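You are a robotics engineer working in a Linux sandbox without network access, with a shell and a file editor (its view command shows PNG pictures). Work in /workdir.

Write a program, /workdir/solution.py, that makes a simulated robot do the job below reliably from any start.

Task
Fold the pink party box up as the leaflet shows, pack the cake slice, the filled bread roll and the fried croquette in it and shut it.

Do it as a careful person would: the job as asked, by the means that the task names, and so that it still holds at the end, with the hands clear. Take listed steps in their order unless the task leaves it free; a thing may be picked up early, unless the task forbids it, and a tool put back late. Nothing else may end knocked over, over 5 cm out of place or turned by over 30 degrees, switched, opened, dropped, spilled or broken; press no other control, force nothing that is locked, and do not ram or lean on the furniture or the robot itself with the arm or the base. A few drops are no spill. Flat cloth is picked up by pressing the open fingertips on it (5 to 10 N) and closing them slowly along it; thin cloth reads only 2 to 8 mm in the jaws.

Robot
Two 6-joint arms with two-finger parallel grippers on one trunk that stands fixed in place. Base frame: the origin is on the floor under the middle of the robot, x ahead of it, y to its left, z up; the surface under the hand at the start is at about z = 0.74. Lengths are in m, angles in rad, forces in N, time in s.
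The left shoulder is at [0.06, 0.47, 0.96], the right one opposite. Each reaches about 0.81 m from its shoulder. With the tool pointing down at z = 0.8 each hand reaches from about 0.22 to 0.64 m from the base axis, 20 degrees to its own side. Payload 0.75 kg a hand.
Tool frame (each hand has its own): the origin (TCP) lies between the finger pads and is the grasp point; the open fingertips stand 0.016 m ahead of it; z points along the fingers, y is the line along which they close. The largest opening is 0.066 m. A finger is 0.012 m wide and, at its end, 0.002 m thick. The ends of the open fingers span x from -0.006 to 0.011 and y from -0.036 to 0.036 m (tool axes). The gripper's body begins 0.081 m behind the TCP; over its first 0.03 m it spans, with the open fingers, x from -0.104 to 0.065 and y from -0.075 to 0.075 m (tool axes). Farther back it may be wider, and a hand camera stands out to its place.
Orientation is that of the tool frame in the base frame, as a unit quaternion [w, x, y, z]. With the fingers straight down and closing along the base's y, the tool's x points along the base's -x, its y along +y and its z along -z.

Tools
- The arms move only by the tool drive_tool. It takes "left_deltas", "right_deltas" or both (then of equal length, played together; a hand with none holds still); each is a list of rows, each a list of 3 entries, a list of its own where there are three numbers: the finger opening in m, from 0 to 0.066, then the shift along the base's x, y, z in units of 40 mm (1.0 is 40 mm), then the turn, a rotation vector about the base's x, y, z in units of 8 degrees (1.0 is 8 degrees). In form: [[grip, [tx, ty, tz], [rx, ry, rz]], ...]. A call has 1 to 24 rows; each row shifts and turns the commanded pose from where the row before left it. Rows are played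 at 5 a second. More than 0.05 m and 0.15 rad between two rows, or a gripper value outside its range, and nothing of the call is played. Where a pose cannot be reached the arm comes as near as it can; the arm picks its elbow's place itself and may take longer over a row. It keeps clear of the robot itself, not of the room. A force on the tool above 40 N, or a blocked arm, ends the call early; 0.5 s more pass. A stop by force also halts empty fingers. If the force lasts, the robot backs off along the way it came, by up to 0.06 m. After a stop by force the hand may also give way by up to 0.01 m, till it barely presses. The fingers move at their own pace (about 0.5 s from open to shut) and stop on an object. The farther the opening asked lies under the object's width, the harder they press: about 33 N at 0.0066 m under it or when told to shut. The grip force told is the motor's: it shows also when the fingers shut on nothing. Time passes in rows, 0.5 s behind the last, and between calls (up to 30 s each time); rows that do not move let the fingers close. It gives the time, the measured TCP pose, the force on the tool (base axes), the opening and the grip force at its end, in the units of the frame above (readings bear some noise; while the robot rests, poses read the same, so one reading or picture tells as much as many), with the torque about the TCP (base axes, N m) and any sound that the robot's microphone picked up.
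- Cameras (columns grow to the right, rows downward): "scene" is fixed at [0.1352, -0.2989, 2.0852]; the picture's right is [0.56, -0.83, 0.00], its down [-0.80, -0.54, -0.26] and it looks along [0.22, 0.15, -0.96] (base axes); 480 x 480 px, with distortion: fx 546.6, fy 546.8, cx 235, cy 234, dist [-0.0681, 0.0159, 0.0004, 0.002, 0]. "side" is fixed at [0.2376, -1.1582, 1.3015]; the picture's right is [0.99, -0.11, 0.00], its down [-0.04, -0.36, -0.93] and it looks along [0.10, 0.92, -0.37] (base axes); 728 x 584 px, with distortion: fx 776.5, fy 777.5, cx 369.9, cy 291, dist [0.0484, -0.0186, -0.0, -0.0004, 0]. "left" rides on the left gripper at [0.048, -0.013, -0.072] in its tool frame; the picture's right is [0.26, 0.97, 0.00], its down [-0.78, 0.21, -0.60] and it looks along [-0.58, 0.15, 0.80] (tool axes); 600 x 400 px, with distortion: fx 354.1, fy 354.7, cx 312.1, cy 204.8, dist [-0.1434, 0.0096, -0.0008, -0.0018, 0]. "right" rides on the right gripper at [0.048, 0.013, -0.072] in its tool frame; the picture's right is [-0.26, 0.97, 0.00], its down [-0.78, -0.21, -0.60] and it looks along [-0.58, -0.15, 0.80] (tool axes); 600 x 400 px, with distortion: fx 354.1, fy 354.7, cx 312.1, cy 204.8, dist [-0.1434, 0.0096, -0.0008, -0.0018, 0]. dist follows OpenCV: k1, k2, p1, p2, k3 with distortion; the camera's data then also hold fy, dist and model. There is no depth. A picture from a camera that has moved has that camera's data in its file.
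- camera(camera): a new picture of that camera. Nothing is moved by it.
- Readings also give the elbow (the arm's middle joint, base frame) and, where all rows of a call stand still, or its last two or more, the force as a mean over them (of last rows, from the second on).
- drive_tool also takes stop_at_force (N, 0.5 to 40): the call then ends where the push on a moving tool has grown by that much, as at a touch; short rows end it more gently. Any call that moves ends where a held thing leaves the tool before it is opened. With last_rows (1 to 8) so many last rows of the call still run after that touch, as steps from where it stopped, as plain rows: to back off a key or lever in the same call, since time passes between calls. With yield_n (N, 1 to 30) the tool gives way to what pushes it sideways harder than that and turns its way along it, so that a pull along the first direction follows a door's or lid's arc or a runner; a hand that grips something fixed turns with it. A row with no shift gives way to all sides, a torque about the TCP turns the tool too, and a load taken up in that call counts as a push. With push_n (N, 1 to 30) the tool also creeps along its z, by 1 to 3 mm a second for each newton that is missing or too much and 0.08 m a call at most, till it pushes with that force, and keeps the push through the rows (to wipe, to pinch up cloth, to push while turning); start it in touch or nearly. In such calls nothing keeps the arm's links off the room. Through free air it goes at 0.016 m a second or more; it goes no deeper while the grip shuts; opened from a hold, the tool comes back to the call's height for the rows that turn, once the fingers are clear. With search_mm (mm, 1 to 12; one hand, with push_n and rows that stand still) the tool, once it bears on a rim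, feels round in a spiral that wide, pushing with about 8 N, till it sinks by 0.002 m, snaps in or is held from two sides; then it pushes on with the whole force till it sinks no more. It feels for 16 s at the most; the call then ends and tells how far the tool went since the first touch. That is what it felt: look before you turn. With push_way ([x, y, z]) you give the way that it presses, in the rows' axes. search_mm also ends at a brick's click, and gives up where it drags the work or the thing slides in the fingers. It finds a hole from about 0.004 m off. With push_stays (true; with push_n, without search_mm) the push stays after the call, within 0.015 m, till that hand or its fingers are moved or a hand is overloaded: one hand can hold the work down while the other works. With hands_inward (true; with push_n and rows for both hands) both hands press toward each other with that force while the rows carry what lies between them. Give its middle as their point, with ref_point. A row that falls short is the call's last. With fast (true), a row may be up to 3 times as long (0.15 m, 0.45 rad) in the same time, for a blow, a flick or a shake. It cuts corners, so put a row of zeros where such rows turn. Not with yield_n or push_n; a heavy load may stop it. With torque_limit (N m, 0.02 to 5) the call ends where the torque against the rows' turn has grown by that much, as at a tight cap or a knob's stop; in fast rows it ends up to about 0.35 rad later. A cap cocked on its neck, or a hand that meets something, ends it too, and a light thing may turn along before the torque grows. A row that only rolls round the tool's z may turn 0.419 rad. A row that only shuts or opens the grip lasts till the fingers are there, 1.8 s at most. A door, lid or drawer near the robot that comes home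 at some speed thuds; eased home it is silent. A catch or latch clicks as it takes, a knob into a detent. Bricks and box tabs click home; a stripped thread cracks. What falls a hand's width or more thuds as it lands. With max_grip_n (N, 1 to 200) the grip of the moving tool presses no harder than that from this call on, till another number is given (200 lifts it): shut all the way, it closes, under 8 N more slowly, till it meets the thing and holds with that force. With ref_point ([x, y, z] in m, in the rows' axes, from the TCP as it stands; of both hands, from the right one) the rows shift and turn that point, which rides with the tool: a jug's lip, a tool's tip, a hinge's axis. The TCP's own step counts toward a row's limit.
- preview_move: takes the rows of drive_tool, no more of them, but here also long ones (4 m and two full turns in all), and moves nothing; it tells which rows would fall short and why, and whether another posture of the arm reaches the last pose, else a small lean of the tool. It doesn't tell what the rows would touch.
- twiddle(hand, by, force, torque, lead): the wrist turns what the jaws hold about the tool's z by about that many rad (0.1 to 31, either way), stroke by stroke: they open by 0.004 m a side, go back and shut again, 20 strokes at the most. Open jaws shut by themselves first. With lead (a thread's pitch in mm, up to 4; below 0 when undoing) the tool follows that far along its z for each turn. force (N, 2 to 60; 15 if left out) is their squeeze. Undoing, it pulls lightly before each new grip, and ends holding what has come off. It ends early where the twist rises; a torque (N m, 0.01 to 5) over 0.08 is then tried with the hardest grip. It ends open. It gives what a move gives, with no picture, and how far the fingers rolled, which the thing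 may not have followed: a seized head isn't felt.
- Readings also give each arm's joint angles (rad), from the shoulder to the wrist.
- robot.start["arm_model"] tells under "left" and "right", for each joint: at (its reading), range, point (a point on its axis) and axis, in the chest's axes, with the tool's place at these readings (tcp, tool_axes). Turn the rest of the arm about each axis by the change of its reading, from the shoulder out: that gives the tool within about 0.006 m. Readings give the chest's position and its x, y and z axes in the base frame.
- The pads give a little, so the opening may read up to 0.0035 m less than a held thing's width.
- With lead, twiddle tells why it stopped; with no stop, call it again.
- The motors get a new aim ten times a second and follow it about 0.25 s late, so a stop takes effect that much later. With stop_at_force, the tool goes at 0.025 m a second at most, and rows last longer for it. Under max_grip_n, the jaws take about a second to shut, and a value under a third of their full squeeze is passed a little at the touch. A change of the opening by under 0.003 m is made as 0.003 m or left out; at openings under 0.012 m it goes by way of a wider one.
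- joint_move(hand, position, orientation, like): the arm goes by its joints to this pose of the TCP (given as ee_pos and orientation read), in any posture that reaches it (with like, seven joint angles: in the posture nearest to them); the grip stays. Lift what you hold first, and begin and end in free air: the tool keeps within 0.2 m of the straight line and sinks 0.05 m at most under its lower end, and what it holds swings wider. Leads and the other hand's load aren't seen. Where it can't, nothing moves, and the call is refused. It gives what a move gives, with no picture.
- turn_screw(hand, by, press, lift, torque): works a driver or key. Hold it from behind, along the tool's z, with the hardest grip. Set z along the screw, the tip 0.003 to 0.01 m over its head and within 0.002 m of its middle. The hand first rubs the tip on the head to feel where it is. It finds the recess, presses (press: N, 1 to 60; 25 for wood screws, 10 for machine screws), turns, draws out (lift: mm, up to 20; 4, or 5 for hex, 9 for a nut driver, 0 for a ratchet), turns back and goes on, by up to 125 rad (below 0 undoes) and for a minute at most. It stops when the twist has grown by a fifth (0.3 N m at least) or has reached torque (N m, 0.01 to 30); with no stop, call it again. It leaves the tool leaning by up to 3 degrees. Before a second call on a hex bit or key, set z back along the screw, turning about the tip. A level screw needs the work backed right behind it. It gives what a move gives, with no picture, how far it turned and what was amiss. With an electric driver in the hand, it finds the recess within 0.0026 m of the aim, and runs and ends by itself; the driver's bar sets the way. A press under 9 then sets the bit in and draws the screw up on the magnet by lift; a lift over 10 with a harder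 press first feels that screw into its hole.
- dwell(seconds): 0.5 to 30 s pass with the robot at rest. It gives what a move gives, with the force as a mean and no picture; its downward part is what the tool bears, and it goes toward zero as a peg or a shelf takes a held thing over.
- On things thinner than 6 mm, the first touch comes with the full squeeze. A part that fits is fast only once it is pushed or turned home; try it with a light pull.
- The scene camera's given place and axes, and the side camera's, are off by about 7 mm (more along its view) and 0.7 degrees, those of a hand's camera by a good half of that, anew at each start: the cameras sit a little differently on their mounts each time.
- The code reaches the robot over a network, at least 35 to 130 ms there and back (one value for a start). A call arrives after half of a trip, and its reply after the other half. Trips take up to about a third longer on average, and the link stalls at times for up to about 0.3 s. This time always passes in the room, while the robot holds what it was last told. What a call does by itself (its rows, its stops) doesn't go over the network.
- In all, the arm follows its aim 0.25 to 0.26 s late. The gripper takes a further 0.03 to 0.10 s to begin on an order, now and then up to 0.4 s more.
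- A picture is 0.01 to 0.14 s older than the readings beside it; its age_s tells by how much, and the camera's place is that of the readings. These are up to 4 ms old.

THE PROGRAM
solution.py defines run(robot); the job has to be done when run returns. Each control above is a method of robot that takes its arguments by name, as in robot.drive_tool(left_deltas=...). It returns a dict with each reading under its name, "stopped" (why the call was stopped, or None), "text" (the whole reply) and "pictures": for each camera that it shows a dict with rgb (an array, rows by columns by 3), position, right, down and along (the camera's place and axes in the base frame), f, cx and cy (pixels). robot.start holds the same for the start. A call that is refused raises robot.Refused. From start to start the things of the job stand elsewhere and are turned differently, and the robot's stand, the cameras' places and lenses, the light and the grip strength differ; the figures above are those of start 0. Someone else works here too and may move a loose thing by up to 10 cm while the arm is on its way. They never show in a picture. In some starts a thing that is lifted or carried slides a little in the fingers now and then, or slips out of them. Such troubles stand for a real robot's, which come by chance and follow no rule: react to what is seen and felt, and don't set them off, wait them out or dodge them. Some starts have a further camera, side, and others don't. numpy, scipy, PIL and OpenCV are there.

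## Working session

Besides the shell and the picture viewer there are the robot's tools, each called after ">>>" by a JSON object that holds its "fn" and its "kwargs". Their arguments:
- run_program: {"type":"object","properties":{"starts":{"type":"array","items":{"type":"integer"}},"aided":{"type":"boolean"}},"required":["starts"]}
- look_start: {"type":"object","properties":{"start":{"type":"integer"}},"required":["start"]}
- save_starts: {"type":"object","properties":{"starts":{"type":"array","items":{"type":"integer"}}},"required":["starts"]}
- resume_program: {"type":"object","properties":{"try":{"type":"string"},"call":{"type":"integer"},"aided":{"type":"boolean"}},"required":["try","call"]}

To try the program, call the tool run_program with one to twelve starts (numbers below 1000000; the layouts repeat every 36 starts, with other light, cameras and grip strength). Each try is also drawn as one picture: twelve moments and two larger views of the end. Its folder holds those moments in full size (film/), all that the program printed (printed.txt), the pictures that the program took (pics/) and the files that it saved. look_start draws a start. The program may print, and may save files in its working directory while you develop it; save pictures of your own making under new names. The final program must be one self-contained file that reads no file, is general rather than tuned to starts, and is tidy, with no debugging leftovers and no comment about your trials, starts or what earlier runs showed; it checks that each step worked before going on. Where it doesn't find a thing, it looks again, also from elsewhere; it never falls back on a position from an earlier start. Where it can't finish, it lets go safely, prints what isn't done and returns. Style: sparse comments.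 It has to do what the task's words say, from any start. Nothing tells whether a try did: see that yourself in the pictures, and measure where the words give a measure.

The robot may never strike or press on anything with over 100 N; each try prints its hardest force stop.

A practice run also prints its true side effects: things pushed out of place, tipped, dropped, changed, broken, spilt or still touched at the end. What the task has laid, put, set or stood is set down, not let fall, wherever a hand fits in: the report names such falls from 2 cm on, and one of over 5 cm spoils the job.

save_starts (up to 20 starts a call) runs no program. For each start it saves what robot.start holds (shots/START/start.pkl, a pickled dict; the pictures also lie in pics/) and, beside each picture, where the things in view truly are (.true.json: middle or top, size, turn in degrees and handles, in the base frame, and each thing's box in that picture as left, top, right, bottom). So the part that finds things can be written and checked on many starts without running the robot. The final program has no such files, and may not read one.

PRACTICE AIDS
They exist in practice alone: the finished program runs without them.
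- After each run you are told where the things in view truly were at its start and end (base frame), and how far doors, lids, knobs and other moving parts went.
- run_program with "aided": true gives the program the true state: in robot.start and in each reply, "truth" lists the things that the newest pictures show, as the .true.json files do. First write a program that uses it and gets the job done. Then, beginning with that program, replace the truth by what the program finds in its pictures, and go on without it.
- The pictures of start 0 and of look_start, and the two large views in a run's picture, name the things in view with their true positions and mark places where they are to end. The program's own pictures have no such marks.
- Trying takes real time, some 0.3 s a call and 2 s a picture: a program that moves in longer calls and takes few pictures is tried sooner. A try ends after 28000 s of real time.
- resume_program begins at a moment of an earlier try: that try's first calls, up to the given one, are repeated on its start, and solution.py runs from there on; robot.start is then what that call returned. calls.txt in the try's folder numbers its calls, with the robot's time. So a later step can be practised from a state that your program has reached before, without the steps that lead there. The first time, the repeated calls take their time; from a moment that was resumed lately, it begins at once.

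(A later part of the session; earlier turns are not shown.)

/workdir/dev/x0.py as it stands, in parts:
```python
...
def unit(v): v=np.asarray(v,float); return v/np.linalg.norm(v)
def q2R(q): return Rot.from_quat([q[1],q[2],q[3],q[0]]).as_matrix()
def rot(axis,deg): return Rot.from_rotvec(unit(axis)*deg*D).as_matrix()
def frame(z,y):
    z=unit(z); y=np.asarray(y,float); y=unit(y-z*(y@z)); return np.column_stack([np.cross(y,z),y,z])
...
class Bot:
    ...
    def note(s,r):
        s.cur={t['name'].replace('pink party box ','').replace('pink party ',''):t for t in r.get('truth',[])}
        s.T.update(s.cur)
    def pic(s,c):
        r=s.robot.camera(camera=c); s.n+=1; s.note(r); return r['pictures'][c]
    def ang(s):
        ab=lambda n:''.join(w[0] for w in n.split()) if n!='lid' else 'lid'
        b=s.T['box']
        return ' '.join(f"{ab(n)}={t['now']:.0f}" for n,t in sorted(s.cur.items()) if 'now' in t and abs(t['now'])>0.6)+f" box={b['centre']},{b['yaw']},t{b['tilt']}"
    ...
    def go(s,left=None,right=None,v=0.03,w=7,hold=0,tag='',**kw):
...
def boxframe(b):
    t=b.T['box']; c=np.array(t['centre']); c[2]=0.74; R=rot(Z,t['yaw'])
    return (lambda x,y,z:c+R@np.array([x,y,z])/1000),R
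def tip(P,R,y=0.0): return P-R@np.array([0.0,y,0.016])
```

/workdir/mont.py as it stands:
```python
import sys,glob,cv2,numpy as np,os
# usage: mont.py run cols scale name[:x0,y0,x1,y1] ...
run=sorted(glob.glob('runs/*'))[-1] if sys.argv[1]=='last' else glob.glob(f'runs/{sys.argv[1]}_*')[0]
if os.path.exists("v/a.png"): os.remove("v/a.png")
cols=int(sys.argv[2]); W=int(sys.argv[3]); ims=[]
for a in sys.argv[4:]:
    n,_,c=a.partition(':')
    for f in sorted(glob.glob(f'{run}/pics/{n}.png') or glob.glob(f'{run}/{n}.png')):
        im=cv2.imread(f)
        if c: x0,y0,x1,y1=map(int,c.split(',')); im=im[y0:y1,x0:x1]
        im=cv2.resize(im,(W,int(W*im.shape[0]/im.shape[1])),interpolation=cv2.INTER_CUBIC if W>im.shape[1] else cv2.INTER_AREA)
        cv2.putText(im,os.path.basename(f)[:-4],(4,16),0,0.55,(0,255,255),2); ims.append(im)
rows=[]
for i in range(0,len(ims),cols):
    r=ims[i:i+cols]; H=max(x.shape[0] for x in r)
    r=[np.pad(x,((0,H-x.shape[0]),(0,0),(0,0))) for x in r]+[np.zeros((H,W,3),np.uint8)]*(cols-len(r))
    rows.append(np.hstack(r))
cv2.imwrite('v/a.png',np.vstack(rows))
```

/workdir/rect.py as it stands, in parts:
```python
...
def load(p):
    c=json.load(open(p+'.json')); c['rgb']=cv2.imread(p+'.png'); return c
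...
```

>>> {"fn": "run_program", "kwargs": {"starts": [0], "aided": true}}

```text
start 0: the program ran to its end; ended at 32 s after 23 calls; force stops 0; side effects: none; picture: runs/005_start0/film.png
truly, at the start (base frame, m): pink party box middle [0.442, 0.023, 0.741], turned 6.0 degrees; cake slice middle [0.299, -0.232, 0.754], turned -64.0 degrees; pink party box inside top [0.442, 0.025, 0.743], turned 6.0 degrees; filled bread roll middle [0.508, -0.228, 0.754], turned -114.0 degrees; fried croquette middle [0.609, -0.286, 0.75], turned 136.0 degrees; pink party box left side middle [0.332, 0.012, 0.741], turned to -0.0 degrees (shut 90.0, open 0.0); pink party box inner wall middle [0.459, -0.136, 0.741], turned to -0.0 degrees (shut 90.0, open 0.0); pink party box left front ear middle [0.342, -0.08, 0.741], turned to -0.0 degrees (shut 90.0, open 0.0); pink party box left back ear middle [0.322, 0.104, 0.741], turned to 0.0 degrees (shut 90.0, open 0.0); pink party box wall top middle [0.455, -0.104, 0.741], turned to -0.0 degrees (shut 90.0, open 0.0); pink party box front wall middle [0.452, -0.072, 0.741], turned to -0.0 degrees (shut 90.0, open 0.0); pink party box back wall middle [0.432, 0.119, 0.741], turned to -0.0 degrees (shut 90.0, open 0.0); pink party box left lid wing middle [0.324, 0.201, 0.741], turned to 0.0 degrees (shut 90.0, open 0.0); pink party box lid middle [0.422, 0.209, 0.741], turned to -0.0 degrees (shut 90.0, open 0.0); pink party box right side middle [0.552, 0.035, 0.741], turned to -0.0 degrees (shut 90.0, open 0.0); pink party box right front ear middle [0.562, -0.057, 0.741], turned to -0.0 degrees (shut 90.0, open 0.0)
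truly, at the end (base frame, m): pink party box middle [0.442, 0.023, 0.741], turned 6.0 degrees; cake slice middle [0.299, -0.232, 0.754], turned -64.0 degrees; pink party box inside top [0.442, 0.025, 0.743], turned 6.0 degrees; filled bread roll middle [0.508, -0.228, 0.754], turned -114.0 degrees; fried croquette middle [0.609, -0.286, 0.75], turned 136.0 degrees; pink party box wall top middle [0.455, -0.104, 0.741], turned to -0.0 degrees (shut 90.0, open 0.0); pink party box inner wall middle [0.459, -0.136, 0.741], turned to -0.0 degrees (shut 90.0, open 0.0); pink party box front wall middle [0.452, -0.072, 0.741], turned to -0.0 degrees (shut 90.0, open 0.0); pink party box left front ear middle [0.342, -0.08, 0.741], turned to -0.0 degrees (shut 90.0, open 0.0); pink party box right front ear middle [0.562, -0.057, 0.741], turned to -0.0 degrees (shut 90.0, open 0.0); pink party box left side middle [0.332, 0.012, 0.741], turned to -0.0 degrees (shut 90.0, open 0.0); pink party box right side middle [0.552, 0.035, 0.741], turned to -0.0 degrees (shut 90.0, open 0.0); pink party box back wall middle [0.432, 0.119, 0.741], turned to -0.0 degrees (shut 90.0, open 0.0); pink party box left lid wing middle [0.324, 0.201, 0.741], turned to 0.0 degrees (shut 90.0, open 0.0); pink party box left back ear middle [0.322, 0.104, 0.741], turned to 0.0 degrees (shut 90.0, open 0.0); pink party box lid flap middle [0.413, 0.294, 0.741], turned to -0.0 degrees (shut 90.0, open 0.0)
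truly, parts that move: pink party box left side turns from 90 (shut) to 0 (open) degrees: -0 at the start, -0 to -0 on the way, -0 at the end; pink party box inner wall turns from 90 (shut) to 0 (open) degrees: -0 at the start, -0 to -0 on the way, -0 at the end; pink party box left front ear turns from 90 (shut) to 0 (open) degrees: -0 at the start, -0 to -0 on the way, -0 at the end; pink party box left back ear turns from 90 (shut) to 0 (open) degrees: 0 at the start, 0 to 0 on the way, 0 at the end; pink party box wall top turns from 90 (shut) to 0 (open) degrees: -0 at the start, -0 to -0 on the way, -0 at the end; pink party box front wall turns from 90 (shut) to 0 (open) degrees: -0 at the start, -0 to -0 on the way, -0 at the end; pink party box back wall turns from 90 (shut) to 0 (open) degrees: -0 at the start, -0 to -0 on the way, -0 at the end; pink party box left lid wing turns from 90 (shut) to 0 (open) degrees: 0 at the start, 0 to 0 on the way, 0 at the end
[ 0.3 -0.7  1. ]
#1  r: p=[ 340.6 -500.1  998.9] e=[ 0.6 -0.1 -1.1] r=[ 0.5  0.1 -0.3] F=[ 5.1 -0.7  1.5] g=66.1  |  box=[0.442, 0.023, 0.741],6.0,t0
#2  r: p=[ 289.6 -676.4 1019.8] e=[-1.1  4.1 -1.1] r=[ 1.3 -0.2  0.1] F=[-4.1  3.2 -2.4] g=66.1  |  box=[0.442, 0.023, 0.741],6.0,t0
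[0.2896, -0.6764, 1.0198] [-0.009, 0.054, 0.983, -0.175]
#4  r: p=[ 291.  -678.4 1021.3] e=[0.3 2.1 0.4] r=[ 0.1 -0.2  0.4] F=[ 0.2 -1.2  0.9] g=66.1  |  box=[0.442, 0.023, 0.741],6.0,t0
[0.291, -0.6784, 1.0213] [0.063, 0.423, 0.887, -0.174]
#6  r: p=[ 290.3 -678.6 1021.7] e=[-0.4  1.9  0.8] r=[-0.3  0.4  0.2] F=[-2.5  0.8  0.2] g=66.1  |  box=[0.442, 0.023, 0.741],6.0,t0
[0.2903, -0.6786, 1.0217] [0.124, 0.73, 0.656, -0.143]
#8  r: p=[ 290.8 -678.7 1021.5] e=[0.1 1.8 0.6] r=[-0.5  0.4  0.2] F=[-0.2 -0.2  0.6] g=0.0  |  box=[0.442, 0.023, 0.741],6.0,t0
[0.2908, -0.6787, 1.0215] [0.125, 0.73, 0.656, -0.144]
#10  r: p=[ 290.5 -677.3 1020.6] e=[-0.2  3.2 -0.3] r=[1.1 0.  0. ] F=[-3.   2.3 -2. ] g=0.0  |  box=[0.442, 0.023, 0.741],6.0,t0
[0.2905, -0.6773, 1.0206] [-0.011, 0.054, 0.983, -0.177]
#12  l: p=[373.7  80.1 856.3] e=[-2.4  3.7  6.3] r=[-0.2 -0.2  0.6] F=[-3.8  3.7  1.7] g=66.1  |  box=[0.442, 0.023, 0.741],6.0,t0
#14  l: p=[356.4 216.2 870.9] e=[-5.   0.6  0.9] r=[-0.1  0.8  0.5] F=[ 6.  -4.5 -2.2] g=66.1  |  box=[0.442, 0.023, 0.741],6.0,t0
#16  l: p=[413.2 157.8 854.1] e=[-5.3  6.6  4.1] r=[-0.2  0.2  0.6] F=[-8.4  6.2  0. ] g=66.1  |  box=[0.442, 0.023, 0.741],6.0,t0
#18  l: p=[318.1 261.4 994.6] e=[1.7 0.2 4.6] r=[-0.8  0.6  0.3] F=[ 4.6 -2.8  1.3] g=66.1  |  box=[0.442, 0.023, 0.741],6.0,t0
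#19  r: p=[ 338.9 -500.9 1001.8] e=[-1.1 -0.9  1.8] r=[0.2 0.  0. ] F=[-2.5 -0.1 -0.5] g=66.1  |  box=[0.442, 0.023, 0.741],6.0,t0
#20  r: p=[ 396.5 -115.7  866.1] e=[ 0.6 -3.1 -3.9] r=[-0.5  0.2  0. ] F=[-8.4 -7.6  0.8] g=66.1  |  box=[0.442, 0.023, 0.741],6.0,t0
#22  r: p=[ 445.6 -109.7  846.3] e=[-0.  -2.4 -3.7] r=[-0.6  0.4 -0.5] F=[-12.1 -10.4  -0.2] g=66.1  |  box=[0.442, 0.023, 0.741],6.0,t0
```

```bash
cd /workdir; R=$(ls -d runs/* | tail -1); ls $R/pics/*.png | xargs -n1 basename | tr '\n' ' '; python3 mont.py last 3 600 '0[0-9][1-9]_side:150,0,600,480' '0[1-9]0_side:150,0,600,480'
```

```text
000_left.png 000_right.png 000_scene.png 000_side.png 003_side.png 006_side.png 008_side.png 010_side.png 013_side.png 015_left.png 017_left.png 020_left.png 025_right.png 027_right.png 
```

View /workdir/v/a.png

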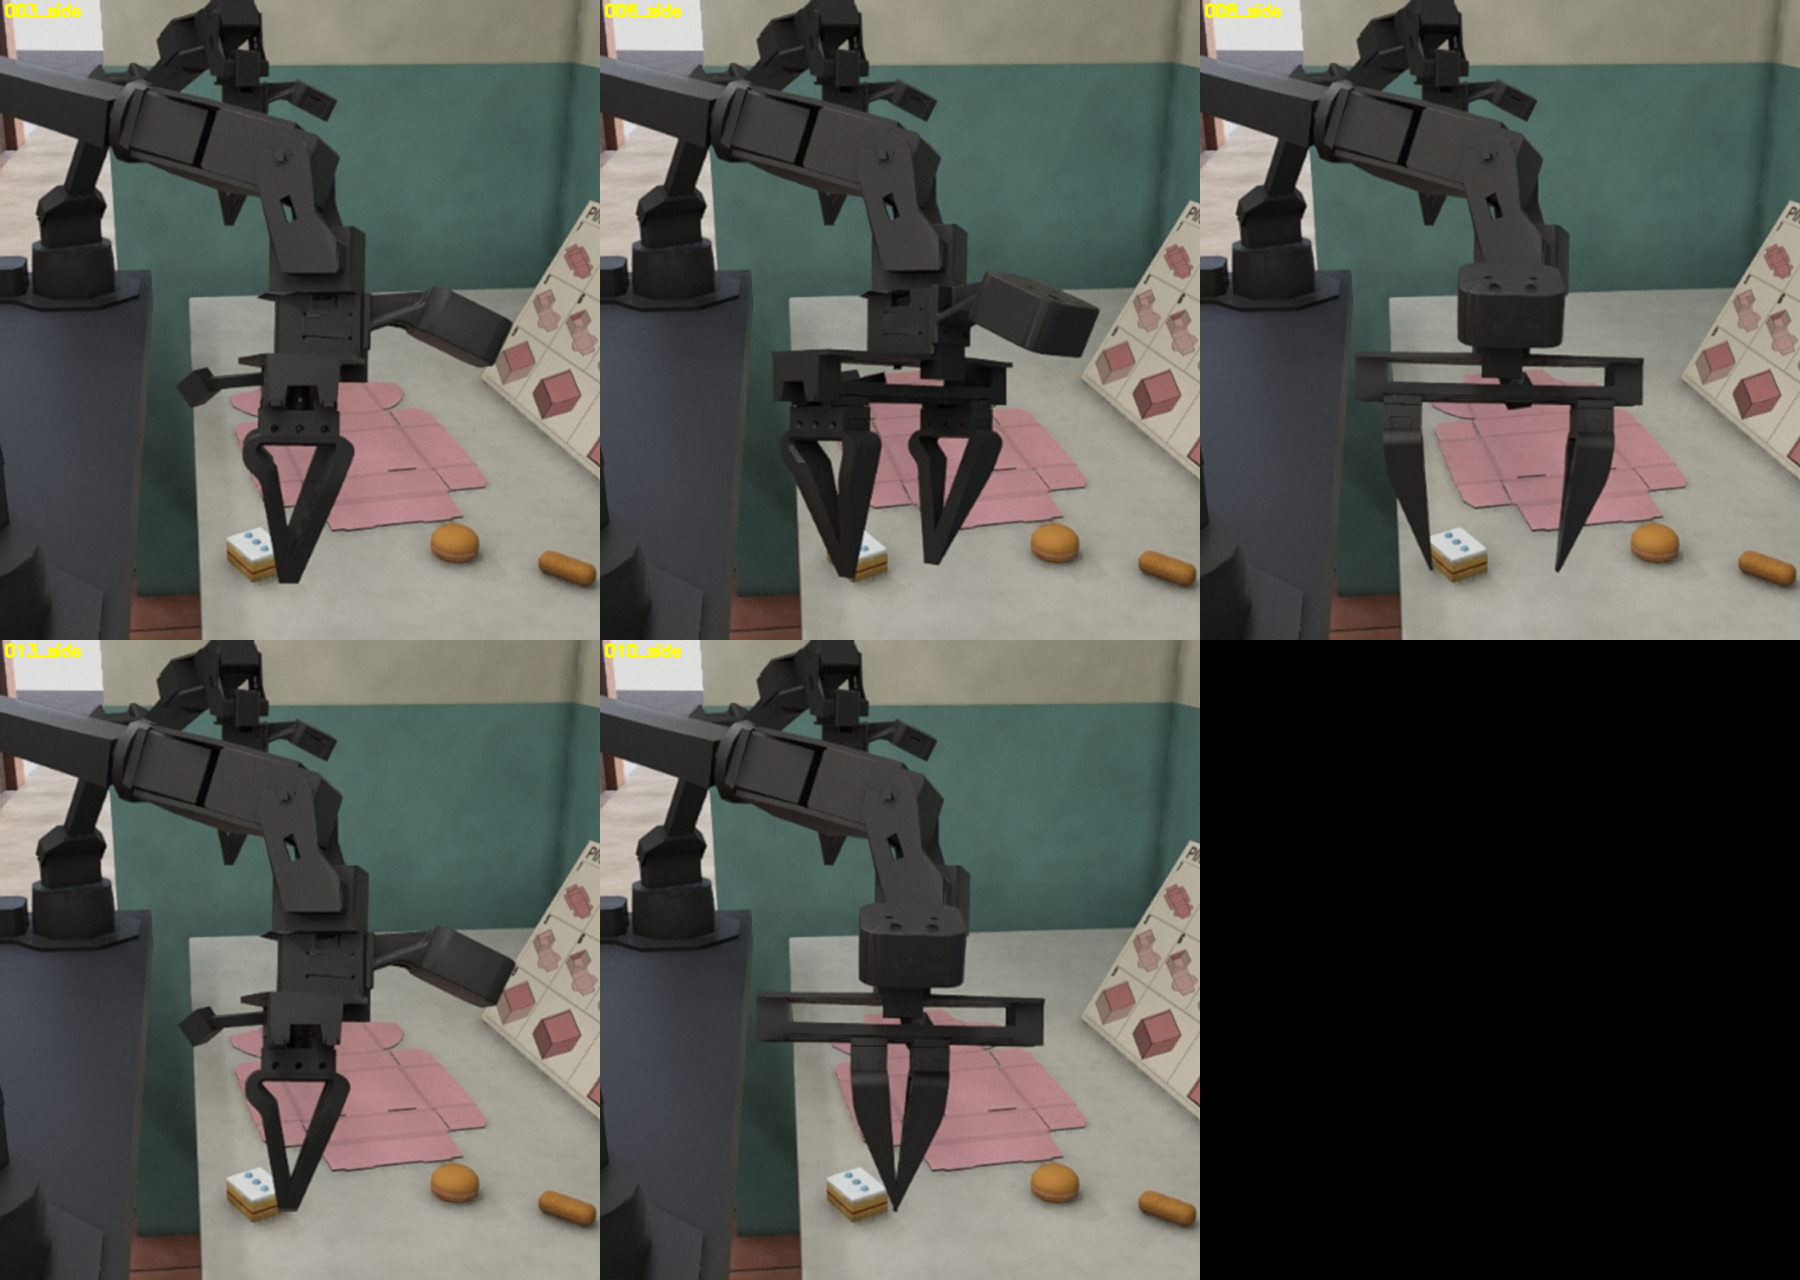

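```bash
cd /workdir; cat > dev/e3.py <<'E'
def run(robot):
    b=Bot(robot); B,Rb=boxframe(b)
    RL=rot(X,-35)@frame(-Z,Y)
    b.go(left=(tip(B(30,40,50),RL),RL,0.0),hold=2)
    b.go(left=(tip(B(30,40,-14),RL),),v=0.01,hold=2)
    B,Rb=boxframe(b)
    RR=Rb@rot(X,20)@rot(Y,-20)@frame(-Z,X)
    b.go(right=(tip(B(-150,-30,100),RR),RR,0.0),hold=2)
    b.go(right=(tip(B(-150,-30,10),RR),),v=0.015,hold=2)
    b.go(right=(tip(B(-150,-30,-1),RR),),v=0.004,hold=2)
    b.pic('side')
    b.go(right=(tip(B(-128,-30,-1),RR),),v=0.004,hold=2)
    def arc(a,r): return tip(B(-81.5-r*np.cos(a*D),-30,r*np.sin(a*D)),RR)
    for a in (10,20,30,45,60,75,90):
        b.go(right=(arc(a,46),),v=0.004,hold=1,tag=f'a{a}')
    b.pic('side')
    for a in (90,105,120,135,150):
        b.go(right=[(arc(a-10,46),),(arc(a,46),)],v=0.008,hold=1,tag=f'a{a}')
        b.go(right=[(arc(a-20,46),),(arc(60,46),),(arc(40,46),)],v=0.008,hold=3,tag=f'back')
        b.go(right=(arc(60,46),))
    b.pic('side')
    b.go(right=(arc(40,46),))
    for i in range(3):
        b.note(robot.dwell(seconds=10)); print(b.ang())
E
cat dev/x0.py dev/e3.py > solution.py
```

```text
(no output)
```

>>> {"fn": "run_program", "kwargs": {"starts": [0], "aided": true}}

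```text
start 0: the program ran to its end; ended at 88 s after 35 calls; force stops 0; side effects: cajita is still touched; picture: runs/006_start0/film.png
truly, at the start (base frame, m): pink party box middle [0.442, 0.023, 0.741], turned 6.0 degrees; cake slice middle [0.299, -0.232, 0.754], turned -64.0 degrees; pink party box inside top [0.442, 0.025, 0.743], turned 6.0 degrees; filled bread roll middle [0.508, -0.228, 0.754], turned -114.0 degrees; fried croquette middle [0.609, -0.286, 0.75], turned 136.0 degrees; pink party box left side middle [0.332, 0.012, 0.741], turned to -0.0 degrees (shut 90.0, open 0.0); pink party box inner wall middle [0.459, -0.136, 0.741], turned to -0.0 degrees (shut 90.0, open 0.0); pink party box left front ear middle [0.342, -0.08, 0.741], turned to -0.0 degrees (shut 90.0, open 0.0); pink party box left back ear middle [0.322, 0.104, 0.741], turned to 0.0 degrees (shut 90.0, open 0.0); pink party box wall top middle [0.455, -0.104, 0.741], turned to -0.0 degrees (shut 90.0, open 0.0); pink party box front wall middle [0.452, -0.072, 0.741], turned to -0.0 degrees (shut 90.0, open 0.0); pink party box back wall middle [0.432, 0.119, 0.741], turned to -0.0 degrees (shut 90.0, open 0.0); pink party box left lid wing middle [0.324, 0.201, 0.741], turned to 0.0 degrees (shut 90.0, open 0.0); pink party box lid middle [0.422, 0.209, 0.741], turned to -0.0 degrees (shut 90.0, open 0.0); pink party box right side middle [0.552, 0.035, 0.741], turned to -0.0 degrees (shut 90.0, open 0.0); pink party box right front ear middle [0.562, -0.057, 0.741], turned to -0.0 degrees (shut 90.0, open 0.0)
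truly, at the end (base frame, m): pink party box middle [0.447, 0.019, 0.741], turned 8.0 degrees; cake slice middle [0.299, -0.232, 0.754], turned -64.0 degrees; pink party box inside top [0.447, 0.021, 0.743], turned 8.0 degrees; filled bread roll middle [0.508, -0.228, 0.754], turned -114.0 degrees; fried croquette middle [0.609, -0.286, 0.75], turned 136.0 degrees; pink party box left side middle [0.338, 0.004, 0.742], turned to 0.7 degrees (shut 90.0, open 0.0); pink party box back wall middle [0.434, 0.114, 0.741], turned to 0.0 degrees (shut 90.0, open 0.0); pink party box left front ear middle [0.351, -0.088, 0.742], turned to -0.0 degrees (shut 90.0, open 0.0); pink party box right back ear middle [0.544, 0.126, 0.742], turned to 0.0 degrees (shut 90.0, open 0.0); pink party box right side middle [0.557, 0.034, 0.742], turned to 0.0 degrees (shut 90.0, open 0.0); pink party box left back ear middle [0.325, 0.096, 0.742], turned to 0.0 degrees (shut 90.0, open 0.0); pink party box lid middle [0.422, 0.204, 0.741], turned to -0.0 degrees (shut 90.0, open 0.0); pink party box front wall middle [0.46, -0.076, 0.742], turned to -0.0 degrees (shut 90.0, open 0.0); pink party box right lid wing middle [0.519, 0.22, 0.742], turned to 0.0 degrees (shut 90.0, open 0.0); pink party box wall top middle [0.465, -0.108, 0.742], turned to 0.0 degrees (shut 90.0, open 0.0); pink party box right front ear middle [0.57, -0.058, 0.742], turned to -0.0 degrees (shut 90.0, open 0.0)
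truly, parts that move: pink party box left side turns from 90 (shut) to 0 (open) degrees: -0 at the start, -0 to 0.7 on the way, 0.7 at the end; pink party box inner wall turns from 90 (shut) to 0 (open) degrees: -0 at the start, -0 to -0 on the way, -0 at the end; pink party box left front ear turns from 90 (shut) to 0 (open) degrees: -0 at the start, -0 to -0 on the way, -0 at the end; pink party box left back ear turns from 90 (shut) to 0 (open) degrees: 0 at the start, 0 to 0 on the way, 0 at the end; pink party box wall top turns from 90 (shut) to 0 (open) degrees: -0 at the start, -0 to -0 on the way, 0 at the end; pink party box front wall turns from 90 (shut) to 0 (open) degrees: -0 at the start, -0 to -0 on the way, -0 at the end; pink party box back wall turns from 90 (shut) to 0 (open) degrees: -0 at the start, -0 to -0 on the way, 0 at the end; pink party box left lid wing turns from 90 (shut) to 0 (open) degrees: 0 at the start, 0 to 0 on the way, 0 at the end
0.0  | ls=1 box=[0.447, 0.02, 0.741],8.0,t0
#14 a90 r: p=[357.9 -24.8 792.6] e=[-2.3 -2.8 -7.5] r=[-0.6  0.7 -0.3] F=[-4.3 -5.6  0.8] g=0.0  | ls=1 box=[0.447, 0.02, 0.741],8.0,t0
#16 a90 r: p=[358.2 -24.7 793.1] e=[-2.  -2.7 -7. ] r=[-0.7  0.6 -0.3] F=[-3.8 -4.9  0. ] g=0.0  | ls=1 box=[0.447, 0.02, 0.741],8.0,t0
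#17 back r: p=[329.4 -29.1 773.5] e=[  4.3  -3.4 -10.2] r=[-0.9  0.6 -0.5] F=[ 3.7  4.6 -2.7] g=0.0  | ls=1 box=[0.447, 0.02, 0.741],8.0,t0
#18  r: p=[333.5 -31.2 776.6] e=[ -3.8  -6.8 -17.4] r=[-1.6  1.2 -0.3] F=[-0.6  0.1 -4.6] g=0.0  | ls=1 box=[0.447, 0.02, 0.741],8.0,t0
#19 a105 r: p=[370.4 -21.9 793.3] e=[-1.6 -1.1 -5.3] r=[-0.4  0.5 -0.3] F=[-4.4 -4.9  1.7] g=0.0  | ls=1 box=[0.447, 0.02, 0.741],8.0,t0
#20 back r: p=[328.2 -27.7 772.9] e=[  3.1  -2.  -10.8] r=[-0.9  0.5 -0.5] F=[ 4.3  5.6 -3.2] g=0.0  | ls=1 box=[0.447, 0.019, 0.741],8.0,t0
#21  r: p=[333.8 -30.1 775.5] e=[ -3.5  -5.7 -18.5] r=[-1.6  1.2 -0.3] F=[-0.4 -0.8 -4.1] g=0.0  | ls=1 box=[0.447, 0.019, 0.741],8.0,t0
#22 a120 r: p=[380.3 -20.8 789.1] e=[-2.8 -1.2 -4.9] r=[-0.5  0.5 -0.2] F=[-4.1 -6.   1.9] g=0.0  | ls=1 box=[0.447, 0.019, 0.741],8.0,t0
#23 back r: p=[328.3 -28.9 772.8] e=[  3.2  -3.2 -10.9] r=[-1.   0.5 -0.3] F=[ 4.   5.8 -2.7] g=0.0  | ls=1 box=[0.447, 0.019, 0.741],8.0,t0
#24  r: p=[333.3 -31.2 775.6] e=[ -4.   -6.8 -18.4] r=[-1.6  1.2 -0.3] F=[ 0.4 -0.2 -4.8] g=0.0  | ls=1 box=[0.447, 0.019, 0.741],8.0,t0
#25 a135 r: p=[390.  -20.1 780.8] e=[-2.5 -1.5 -5.9] r=[-0.4  0.6 -0.3] F=[-5.  -6.2  2.1] g=0.0  | ls=1 box=[0.447, 0.019, 0.741],8.0,t0
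#26 back r: p=[329.4 -27.5 774.2] e=[ 4.3 -1.8 -9.5] r=[-0.8  0.5 -0.4] F=[ 4.3  4.3 -2.1] g=0.0  | ls=1 box=[0.447, 0.019, 0.741],8.0,t0
#27  r: p=[334.7 -30.1 776.5] e=[ -2.6  -5.7 -17.5] r=[-1.6  1.1 -0.3] F=[-0.5 -0.6 -3.5] g=0.0  | ls=1 box=[0.447, 0.019, 0.741],8.0,t0
#28 a150 r: p=[397.  -20.  771.6] e=[-2.8 -2.1 -5.5] r=[-0.6  0.7 -0.3] F=[-4.8 -5.6  1.7] g=0.0  | ls=1 box=[0.447, 0.019, 0.741],8.0,t0
#29 back r: p=[326.6 -27.9 773.3] e=[  1.5  -2.2 -10.4] r=[-0.9  0.6 -0.3] F=[ 4.2  5.5 -2.4] g=0.0  | ls=1 box=[0.447, 0.019, 0.741],8.0,t0
#30  r: p=[332.3 -30.2 776.8] e=[ -5.   -5.8 -17.2] r=[-1.7  1.2 -0.2] F=[-0.9  0.3 -4.1] g=0.0  | ls=1 box=[0.447, 0.019, 0.741],8.0,t0
#32  r: p=[327.5 -27.7 774.9] e=[ 2.4 -2.  -8.8] r=[-0.8  0.6 -0.4] F=[ 3.6  4.3 -2.2] g=0.0  | ls=1 box=[0.447, 0.019, 0.741],8.0,t0
ls=1 box=[0.447, 0.019, 0.741],8.0,t0
ls=1 box=[0.447, 0.019, 0.741],8.0,t0
ls=1 box=[0.447, 0.019, 0.741],8.0,t0
```

```bash
cd /workdir; R=$(ls -d runs/* | tail -1); head -14 $R/printed.txt; python3 mont.py last 3 500 '0[0-9][1-9]_side:250,150,600,450' '0[1-9]0_side:250,150,600,450'
```

```text
#1  l: p=[464.3  78.7 808.2] e=[-3.4  3.6  5.1] r=[-0.7  0.2  0.4] F=[-1.6  1.2  2.6] g=0.0  |  box=[0.442, 0.023, 0.741],6.0,t0
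#2  l: p=[463.8  78.4 752.9] e=[-3.9  3.3 13.8] r=[-1.5  0.1  0.6] F=[-7.   6.6 12.4] g=0.0  |  box=[0.443, 0.022, 0.741],6.0,t0
#3  r: p=[291.  -35.8 850.9] e=[-1.1 -6.6 -3.2] r=[-2.2  0.3 -0.7] F=[-2.2 -6.4  2.3] g=0.0  |  box=[0.443, 0.021, 0.741],6.0,t0
#4  r: p=[292.  -31.9 773.5] e=[-0.1 -2.7  9.4] r=[-1.7  0.7  0.2] F=[-0.2 -1.3  3.6] g=0.0  |  box=[0.443, 0.021, 0.741],6.0,t0 right hand out of reach, approached as far as the arm can: row 6 (row 6: joint 6 at its end (1 is at the shoulder); short by 0.009 m and 0.017 rad)
#5  r: p=[292.4 -32.1 755.4] e=[ 0.3 -2.9  2.3] r=[-0.4  0.7  0.1] F=[ -6.6 -11.8  10.7] g=0.0  |  box=[0.444, 0.021, 0.741],6.0,t0
#7  r: p=[301.8 -22.6 755.3] e=[-12.1   4.3   2.2] r=[-0.1  0.2  0.8] F=[-11.3 -11.2  14.4] g=0.0  |  box=[0.444, 0.021, 0.741],6.0,t0
#8 a10 r: p=[304.1 -23.7 755.5] e=[-11.    3.1  -6.6] r=[-0.3  0.5  0.7] F=[-3.6 -0.9  0.1] g=0.0  |  box=[0.444, 0.021, 0.741],6.0,t0
#9 a20 r: p=[305.6 -26.8 755.5] e=[-11.6  -0.2 -14.4] r=[-1.4  1.1  0.7] F=[-2.8 -1.3 -3.3] g=0.0  |  box=[0.445, 0.02, 0.741],7.0,t0
#10 a30 r: p=[316.6 -33.3 760.6] e=[ -4.   -7.1 -16.5] r=[-1.7  1.1 -0.3] F=[-0.4 -1.1 -5.1] g=0.0  | ls=1 box=[0.447, 0.02, 0.741],8.0,t0
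#11 a45 r: p=[323.6 -30.6 769.9] e=[ -4.2  -5.2 -16.8] r=[-1.7  1.1 -0.3] F=[-1.8  0.1 -3.3] g=0.0  | ls=1 box=[0.447, 0.02, 0.741],8.0,t0
#12 a60 r: p=[332.7 -29.1 776.4] e=[ -4.6  -4.7 -17.6] r=[-1.6  1.3 -0.3] F=[-2.  -0.2 -3.8] g=0.0  | ls=1 box=[0.447, 0.02, 0.741],8.0,t0
#13 a75 r: p=[344.2 -27.6 783.9] e=[ -4.1  -4.3 -14.7] r=[-1.3  1.  -0.2] F=[-2.6 -2.8 -2.6] g=0.0  | ls=1 box=[0.447, 0.02, 0.741],8.0,t0
#14 a90 r: p=[357.9 -24.8 792.6] e=[-2.3 -2.8 -7.5] r=[-0.6  0.7 -0.3] F=[-4.3 -5.6  0.8] g=0.0  | ls=1 box=[0.447, 0.02, 0.741],8.0,t0
#16 a90 r: p=[358.2 -24.7 793.1] e=[-2.  -2.7 -7. ] r=[-0.7  0.6 -0.3] F=[-3.8 -4.9  0. ] g=0.0  | ls=1 box=[0.447, 0.02, 0.741],8.0,t0
```

View /workdir/v/a.png

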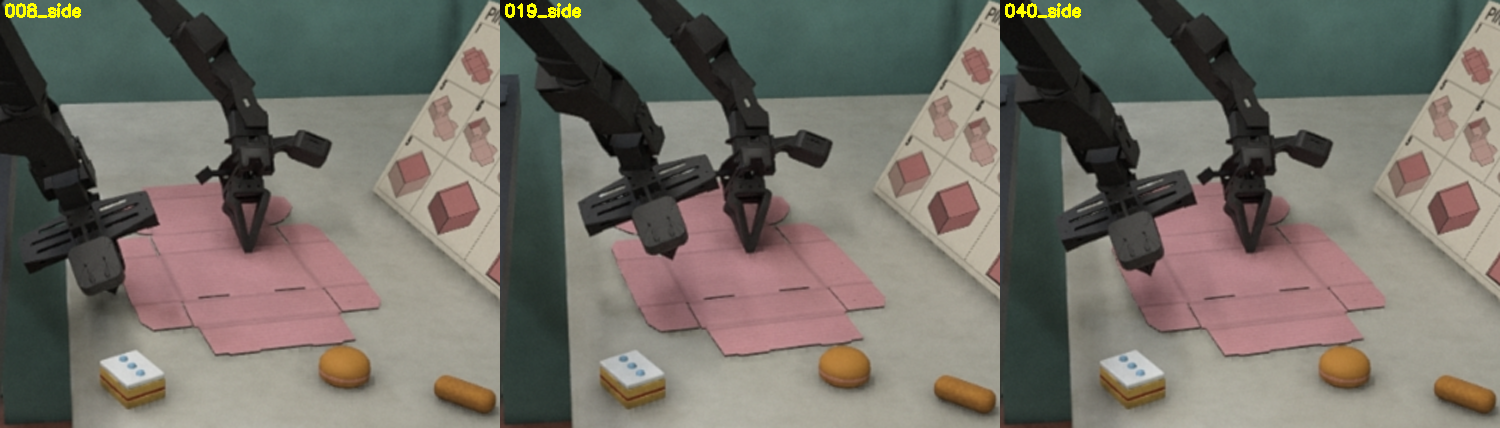

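```bash
cd /workdir; cat > dev/kin.py <<'E'
class Kin:
    def __init__(s,m,chest=(0,0,0.9599)):
        k=[0,1,3,4,5,6]
        s.at=np.array(m['at'])[k]; s.rng=np.array(m['range'])[k]
        s.pt=np.array(m['point'])[k]+chest; s.ax=np.array([unit(a) for a in np.array(m['axis'])[k]])
        s.tcp=np.array(m['tcp'])+chest
        u,_,v=np.linalg.svd(np.array(m['tool_axes']).T); s.R0=u@v
    def fk(s,q,jac=False):
        R=np.eye(3); t=np.zeros(3); A=[];P=[]
        Rs=Rot.from_rotvec(s.ax*(q-s.at)[:,None]).as_matrix()
        for i in range(6):
            A.append(R@s.ax[i]); P.append(R@s.pt[i]+t)
            t=t+R@(s.pt[i]-Rs[i]@s.pt[i]); R=R@Rs[i]
        p=R@s.tcp+t; R=R@s.R0
        if not jac: return p,R
        A=np.array(A);P=np.array(P)
        return p,R,np.vstack([np.cross(A,p-P).T,A.T])
    def ik(s,p,R,q):
        q=np.array(q,float)
        for _ in range(40):
            p0,R0,J=s.fk(q,True); e=np.r_[p-p0,Rot.from_matrix(R@R0.T).as_rotvec()]
            if np.abs(e).max()<1e-6: break
            d=J.T@np.linalg.solve(J@J.T+1e-6*np.eye(6),e); q+=d*min(1,0.3/np.abs(d).max())
        return q
def joints(r,h): return np.array(r[h+'_joint angles'])[[0,1,3,4,5,6]]
E
cat > dev/e4.py <<'E'
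def run(robot):
    b=Bot(robot); rng=np.random.default_rng(0)
    K={h:Kin(robot.start['arm_model'][h]) for h in b.p}
    log=[]
    def rec(tag):
        log.append((tag,{h:(b.p[h].copy(),b.R[h].copy()) for h in b.p},{k:v for k,v in b.r.items() if k not in('truth','pictures')}))
    rec('start')
    for c in range(6):
        way={}
        for h,sg in(('left',1),('right',-1)):
            P=np.array([rng.uniform(0.28,0.45),sg*rng.uniform(0.14,0.25),rng.uniform(0.84,0.92)])
            R=rot(X,-sg*rng.uniform(0,30))@rot(Y,rng.uniform(-25,15))@rot(Z,rng.uniform(-50,50))@frame(-Z,Y)
            way[h]=(P,R)
        b.go(**way); rec('big')
        b.go(**way); rec('still')
        q={h:K[h].ik(*way[h],joints(b.r,h)) for h in way}
        for i in range(14):
            s=rng.choice([0.008,0.02,0.05])
            for h in q: q[h]=q[h]+rng.choice([-1,1],6)*s*np.array([1,.6,1,1.5,1.5,1.5])
            b.go(**{h:K[h].fk(q[h]) for h in q},v=0.01); rec('small')
        b.r=robot.dwell(seconds=5); rec('dwell')
    pickle.dump((robot.start['arm_model'],log),open('log.pkl','wb'))
    print('\n'*60)
E
cat dev/x0.py dev/kin.py dev/e4.py > solution.py
```

```text
(no output)
```

>>> {"fn": "run_program", "kwargs": {"starts": [0,1]}}

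```text
start 0: the program crashed; ended at 3 s after 1 calls; force stops 0; side effects: none; picture: runs/007_start0/film.png
truly, at the start (base frame, m): pink party box middle [0.442, 0.023, 0.741], turned 6.0 degrees; cake slice middle [0.299, -0.232, 0.754], turned -64.0 degrees; pink party box inside top [0.442, 0.025, 0.743], turned 6.0 degrees; filled bread roll middle [0.508, -0.228, 0.754], turned -114.0 degrees; fried croquette middle [0.609, -0.286, 0.75], turned 136.0 degrees; pink party box left side middle [0.332, 0.012, 0.741], turned to -0.0 degrees (shut 90.0, open 0.0); pink party box inner wall middle [0.459, -0.136, 0.741], turned to -0.0 degrees (shut 90.0, open 0.0); pink party box left front ear middle [0.342, -0.08, 0.741], turned to -0.0 degrees (shut 90.0, open 0.0); pink party box left back ear middle [0.322, 0.104, 0.741], turned to 0.0 degrees (shut 90.0, open 0.0); pink party box wall top middle [0.455, -0.104, 0.741], turned to -0.0 degrees (shut 90.0, open 0.0); pink party box front wall middle [0.452, -0.072, 0.741], turned to -0.0 degrees (shut 90.0, open 0.0); pink party box back wall middle [0.432, 0.119, 0.741], turned to -0.0 degrees (shut 90.0, open 0.0); pink party box left lid wing middle [0.324, 0.201, 0.741], turned to 0.0 degrees (shut 90.0, open 0.0); pink party box lid middle [0.422, 0.209, 0.741], turned to -0.0 degrees (shut 90.0, open 0.0); pink party box right side middle [0.552, 0.035, 0.741], turned to -0.0 degrees (shut 90.0, open 0.0); pink party box right front ear middle [0.562, -0.057, 0.741], turned to -0.0 degrees (shut 90.0, open 0.0)
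truly, at the end (base frame, m): pink party box middle [0.442, 0.023, 0.741], turned 6.0 degrees; cake slice middle [0.299, -0.232, 0.754], turned -64.0 degrees; pink party box inside top [0.442, 0.025, 0.743], turned 6.0 degrees; filled bread roll middle [0.508, -0.228, 0.754], turned -114.0 degrees; fried croquette middle [0.609, -0.286, 0.75], turned 136.0 degrees; pink party box lid middle [0.422, 0.209, 0.741], turned to -0.0 degrees (shut 90.0, open 0.0); pink party box left lid wing middle [0.324, 0.201, 0.741], turned to 0.0 degrees (shut 90.0, open 0.0); pink party box back wall middle [0.432, 0.119, 0.741], turned to -0.0 degrees (shut 90.0, open 0.0); pink party box left back ear middle [0.322, 0.104, 0.741], turned to 0.0 degrees (shut 90.0, open 0.0); pink party box lid flap middle [0.413, 0.294, 0.741], turned to -0.0 degrees (shut 90.0, open 0.0); pink party box inner wall middle [0.459, -0.136, 0.741], turned to -0.0 degrees (shut 90.0, open 0.0); pink party box right lid wing middle [0.519, 0.222, 0.741], turned to 0.0 degrees (shut 90.0, open 0.0); pink party box wall top middle [0.455, -0.104, 0.741], turned to -0.0 degrees (shut 90.0, open 0.0); pink party box right back ear middle [0.542, 0.127, 0.741], turned to 0.0 degrees (shut 90.0, open 0.0); pink party box left front ear middle [0.342, -0.08, 0.741], turned to -0.0 degrees (shut 90.0, open 0.0); pink party box left side middle [0.332, 0.012, 0.741], turned to -0.0 degrees (shut 90.0, open 0.0)
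truly, parts that move: pink party box left side turns from 90 (shut) to 0 (open) degrees: -0 at the start, -0 to -0 on the way, -0 at the end; pink party box inner wall turns from 90 (shut) to 0 (open) degrees: -0 at the start, -0 to -0 on the way, -0 at the end; pink party box left front ear turns from 90 (shut) to 0 (open) degrees: -0 at the start, -0 to -0 on the way, -0 at the end; pink party box left back ear turns from 90 (shut) to 0 (open) degrees: 0 at the start, 0 to 0 on the way, 0 at the end; pink party box wall top turns from 90 (shut) to 0 (open) degrees: -0 at the start, -0 to -0 on the way, -0 at the end; pink party box front wall turns from 90 (shut) to 0 (open) degrees: -0 at the start, -0 to -0 on the way, -0 at the end; pink party box back wall turns from 90 (shut) to 0 (open) degrees: -0 at the start, -0 to -0 on the way, -0 at the end; pink party box left lid wing turns from 90 (shut) to 0 (open) degrees: 0 at the start, 0 to 0 on the way, 0 at the end
Traceback (most recent call last):
  File "solution.py", line 108, in run
    b.go(**way); rec('big')
    ~~~~^^^^^^^
  File "solution.py", line 64, in go
    print(msg,'|',s.ang(),*extra)
                  ~~~~~^^
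  File "solution.py", line 25, in ang
    b=s.T['box']
      ~~~^^^^^^^
KeyError: 'box'

start 1: the program crashed; ended at 2 s after 1 calls; force stops 0; side effects: none; picture: runs/007_start1/film.png
truly, at the start (base frame, m): pink party box middle [0.387, 0.149, 0.741], turned -9.0 degrees; cake slice middle [0.549, -0.069, 0.754], turned -142.0 degrees; pink party box inside top [0.387, 0.151, 0.743], turned -9.0 degrees; filled bread roll middle [0.313, -0.157, 0.754], turned 87.0 degrees; fried croquette middle [0.393, -0.122, 0.75], turned -25.0 degrees; pink party box back wall middle [0.403, 0.244, 0.741], turned to -0.0 degrees (shut 90.0, open 0.0); pink party box left side middle [0.278, 0.167, 0.741], turned to -0.0 degrees (shut 90.0, open 0.0); pink party box left back ear middle [0.293, 0.259, 0.741], turned to 0.0 degrees (shut 90.0, open 0.0); pink party box front wall middle [0.371, 0.055, 0.741], turned to -0.0 degrees (shut 90.0, open 0.0); pink party box right side middle [0.496, 0.131, 0.741], turned to -0.0 degrees (shut 90.0, open 0.0); pink party box right back ear middle [0.511, 0.222, 0.741], turned to 0.0 degrees (shut 90.0, open 0.0); pink party box lid middle [0.418, 0.333, 0.741], turned to -0.0 degrees (shut 90.0, open 0.0); pink party box left front ear middle [0.263, 0.076, 0.741], turned to -0.0 degrees (shut 90.0, open 0.0); pink party box wall top middle [0.366, 0.023, 0.741], turned to -0.0 degrees (shut 90.0, open 0.0); pink party box right front ear middle [0.481, 0.04, 0.741], turned to -0.0 degrees (shut 90.0, open 0.0); pink party box left lid wing middle [0.321, 0.352, 0.741], turned to 0.0 degrees (shut 90.0, open 0.0)
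truly, at the end (base frame, m): pink party box middle [0.387, 0.149, 0.741], turned -9.0 degrees; cake slice middle [0.549, -0.069, 0.754], turned -142.0 degrees; pink party box inside top [0.387, 0.151, 0.743], turned -9.0 degrees; filled bread roll middle [0.313, -0.157, 0.754], turned 87.0 degrees; fried croquette middle [0.393, -0.122, 0.75], turned -25.0 degrees; pink party box back wall middle [0.403, 0.244, 0.741], turned to -0.0 degrees (shut 90.0, open 0.0); pink party box left side middle [0.278, 0.167, 0.741], turned to -0.0 degrees (shut 90.0, open 0.0); pink party box right side middle [0.496, 0.131, 0.741], turned to -0.0 degrees (shut 90.0, open 0.0); pink party box front wall middle [0.371, 0.055, 0.741], turned to -0.0 degrees (shut 90.0, open 0.0); pink party box left back ear middle [0.293, 0.259, 0.741], turned to 0.0 degrees (shut 90.0, open 0.0); pink party box right back ear middle [0.511, 0.222, 0.741], turned to 0.0 degrees (shut 90.0, open 0.0); pink party box wall top middle [0.366, 0.023, 0.741], turned to -0.0 degrees (shut 90.0, open 0.0); pink party box left front ear middle [0.263, 0.076, 0.741], turned to -0.0 degrees (shut 90.0, open 0.0); pink party box right front ear middle [0.481, 0.04, 0.741], turned to -0.0 degrees (shut 90.0, open 0.0); pink party box lid middle [0.418, 0.333, 0.741], turned to -0.0 degrees (shut 90.0, open 0.0); pink party box inner wall middle [0.36, -0.009, 0.741], turned to -0.0 degrees (shut 90.0, open 0.0)
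truly, parts that move: pink party box back wall turns from 90 (shut) to 0 (open) degrees: -0 at the start, -0 to -0 on the way, -0 at the end; pink party box left side turns from 90 (shut) to 0 (open) degrees: -0 at the start, -0 to -0 on the way, -0 at the end; pink party box left back ear turns from 90 (shut) to 0 (open) degrees: 0 at the start, 0 to 0 on the way, 0 at the end; pink party box front wall turns from 90 (shut) to 0 (open) degrees: -0 at the start, -0 to -0 on the way, -0 at the end; pink party box right side turns from 90 (shut) to 0 (open) degrees: -0 at the start, -0 to -0 on the way, -0 at the end; pink party box right back ear turns from 90 (shut) to 0 (open) degrees: 0 at the start, 0 to 0 on the way, 0 at the end; pink party box lid turns from 90 (shut) to 0 (open) degrees: -0 at the start, -0 to -0 on the way, -0 at the end; pink party box left front ear turns from 90 (shut) to 0 (open) degrees: -0 at the start, -0 to -0 on the way, -0 at the end
Traceback (most recent call last):
  File "solution.py", line 108, in run
    b.go(**way); rec('big')
    ~~~~^^^^^^^
  File "solution.py", line 64, in go
    print(msg,'|',s.ang(),*extra)
                  ~~~~~^^
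  File "solution.py", line 25, in ang
    b=s.T['box']
      ~~~^^^^^^^
KeyError: 'box'
```

```bash
cd /workdir; cat > an1.py <<'E'
import sys,glob
exec(open('dev/x0.py').read()); exec(open('dev/kin.py').read())
np.set_printoptions(precision=0,suppress=True,linewidth=200)
f=sorted(glob.glob('runs/*/**/log.pkl',recursive=True)); print(f)
m,log=pickle.load(open(f[0],'rb'))
for h in ['right']:
    K=Kin(m[h]); qc0=None
    for tag,cmd,r in log[:54]:
        qm=joints(r,h); qa=K.ik(np.array(r[h+'_ee_pos']),q2R(r[h+'_orientation']),qm); qc=K.ik(*cmd[h],qm)
        _,_,J=K.fk(qm,True); tau=J.T@np.r_[r[h+'_wrist_force'],r[h+'_moment']]
        if qc0 is None: qc0=qc; qm0=qm
        fm=lambda v:' '.join(f'{x*1000:5.0f}' for x in v)
        print(f'{tag:5s} dcmd',fm(qc-qc0),'| err',fm(qm-qc),'| tau',fm(tau/10), '' if tag!='big' else fm(qa-qm))
        qc0=qc;qm0=qm
E
python3 an1.py
```

```text
[]Traceback (most recent call last):
  File "/workdir/an1.py", line 5, in <module>
    m,log=pickle.load(open(f[0],'rb'))
                           ~^^^
IndexError: list index out of range
```

```bash
cd /workdir; sed -i "s/        b=s.T\['box'\]$/        if 'box' not in s.T: return ''\n        b=s.T['box']/" dev/x0.py; cat dev/x0.py dev/kin.py dev/e4.py > solution.py
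```

```text
(no output)
```

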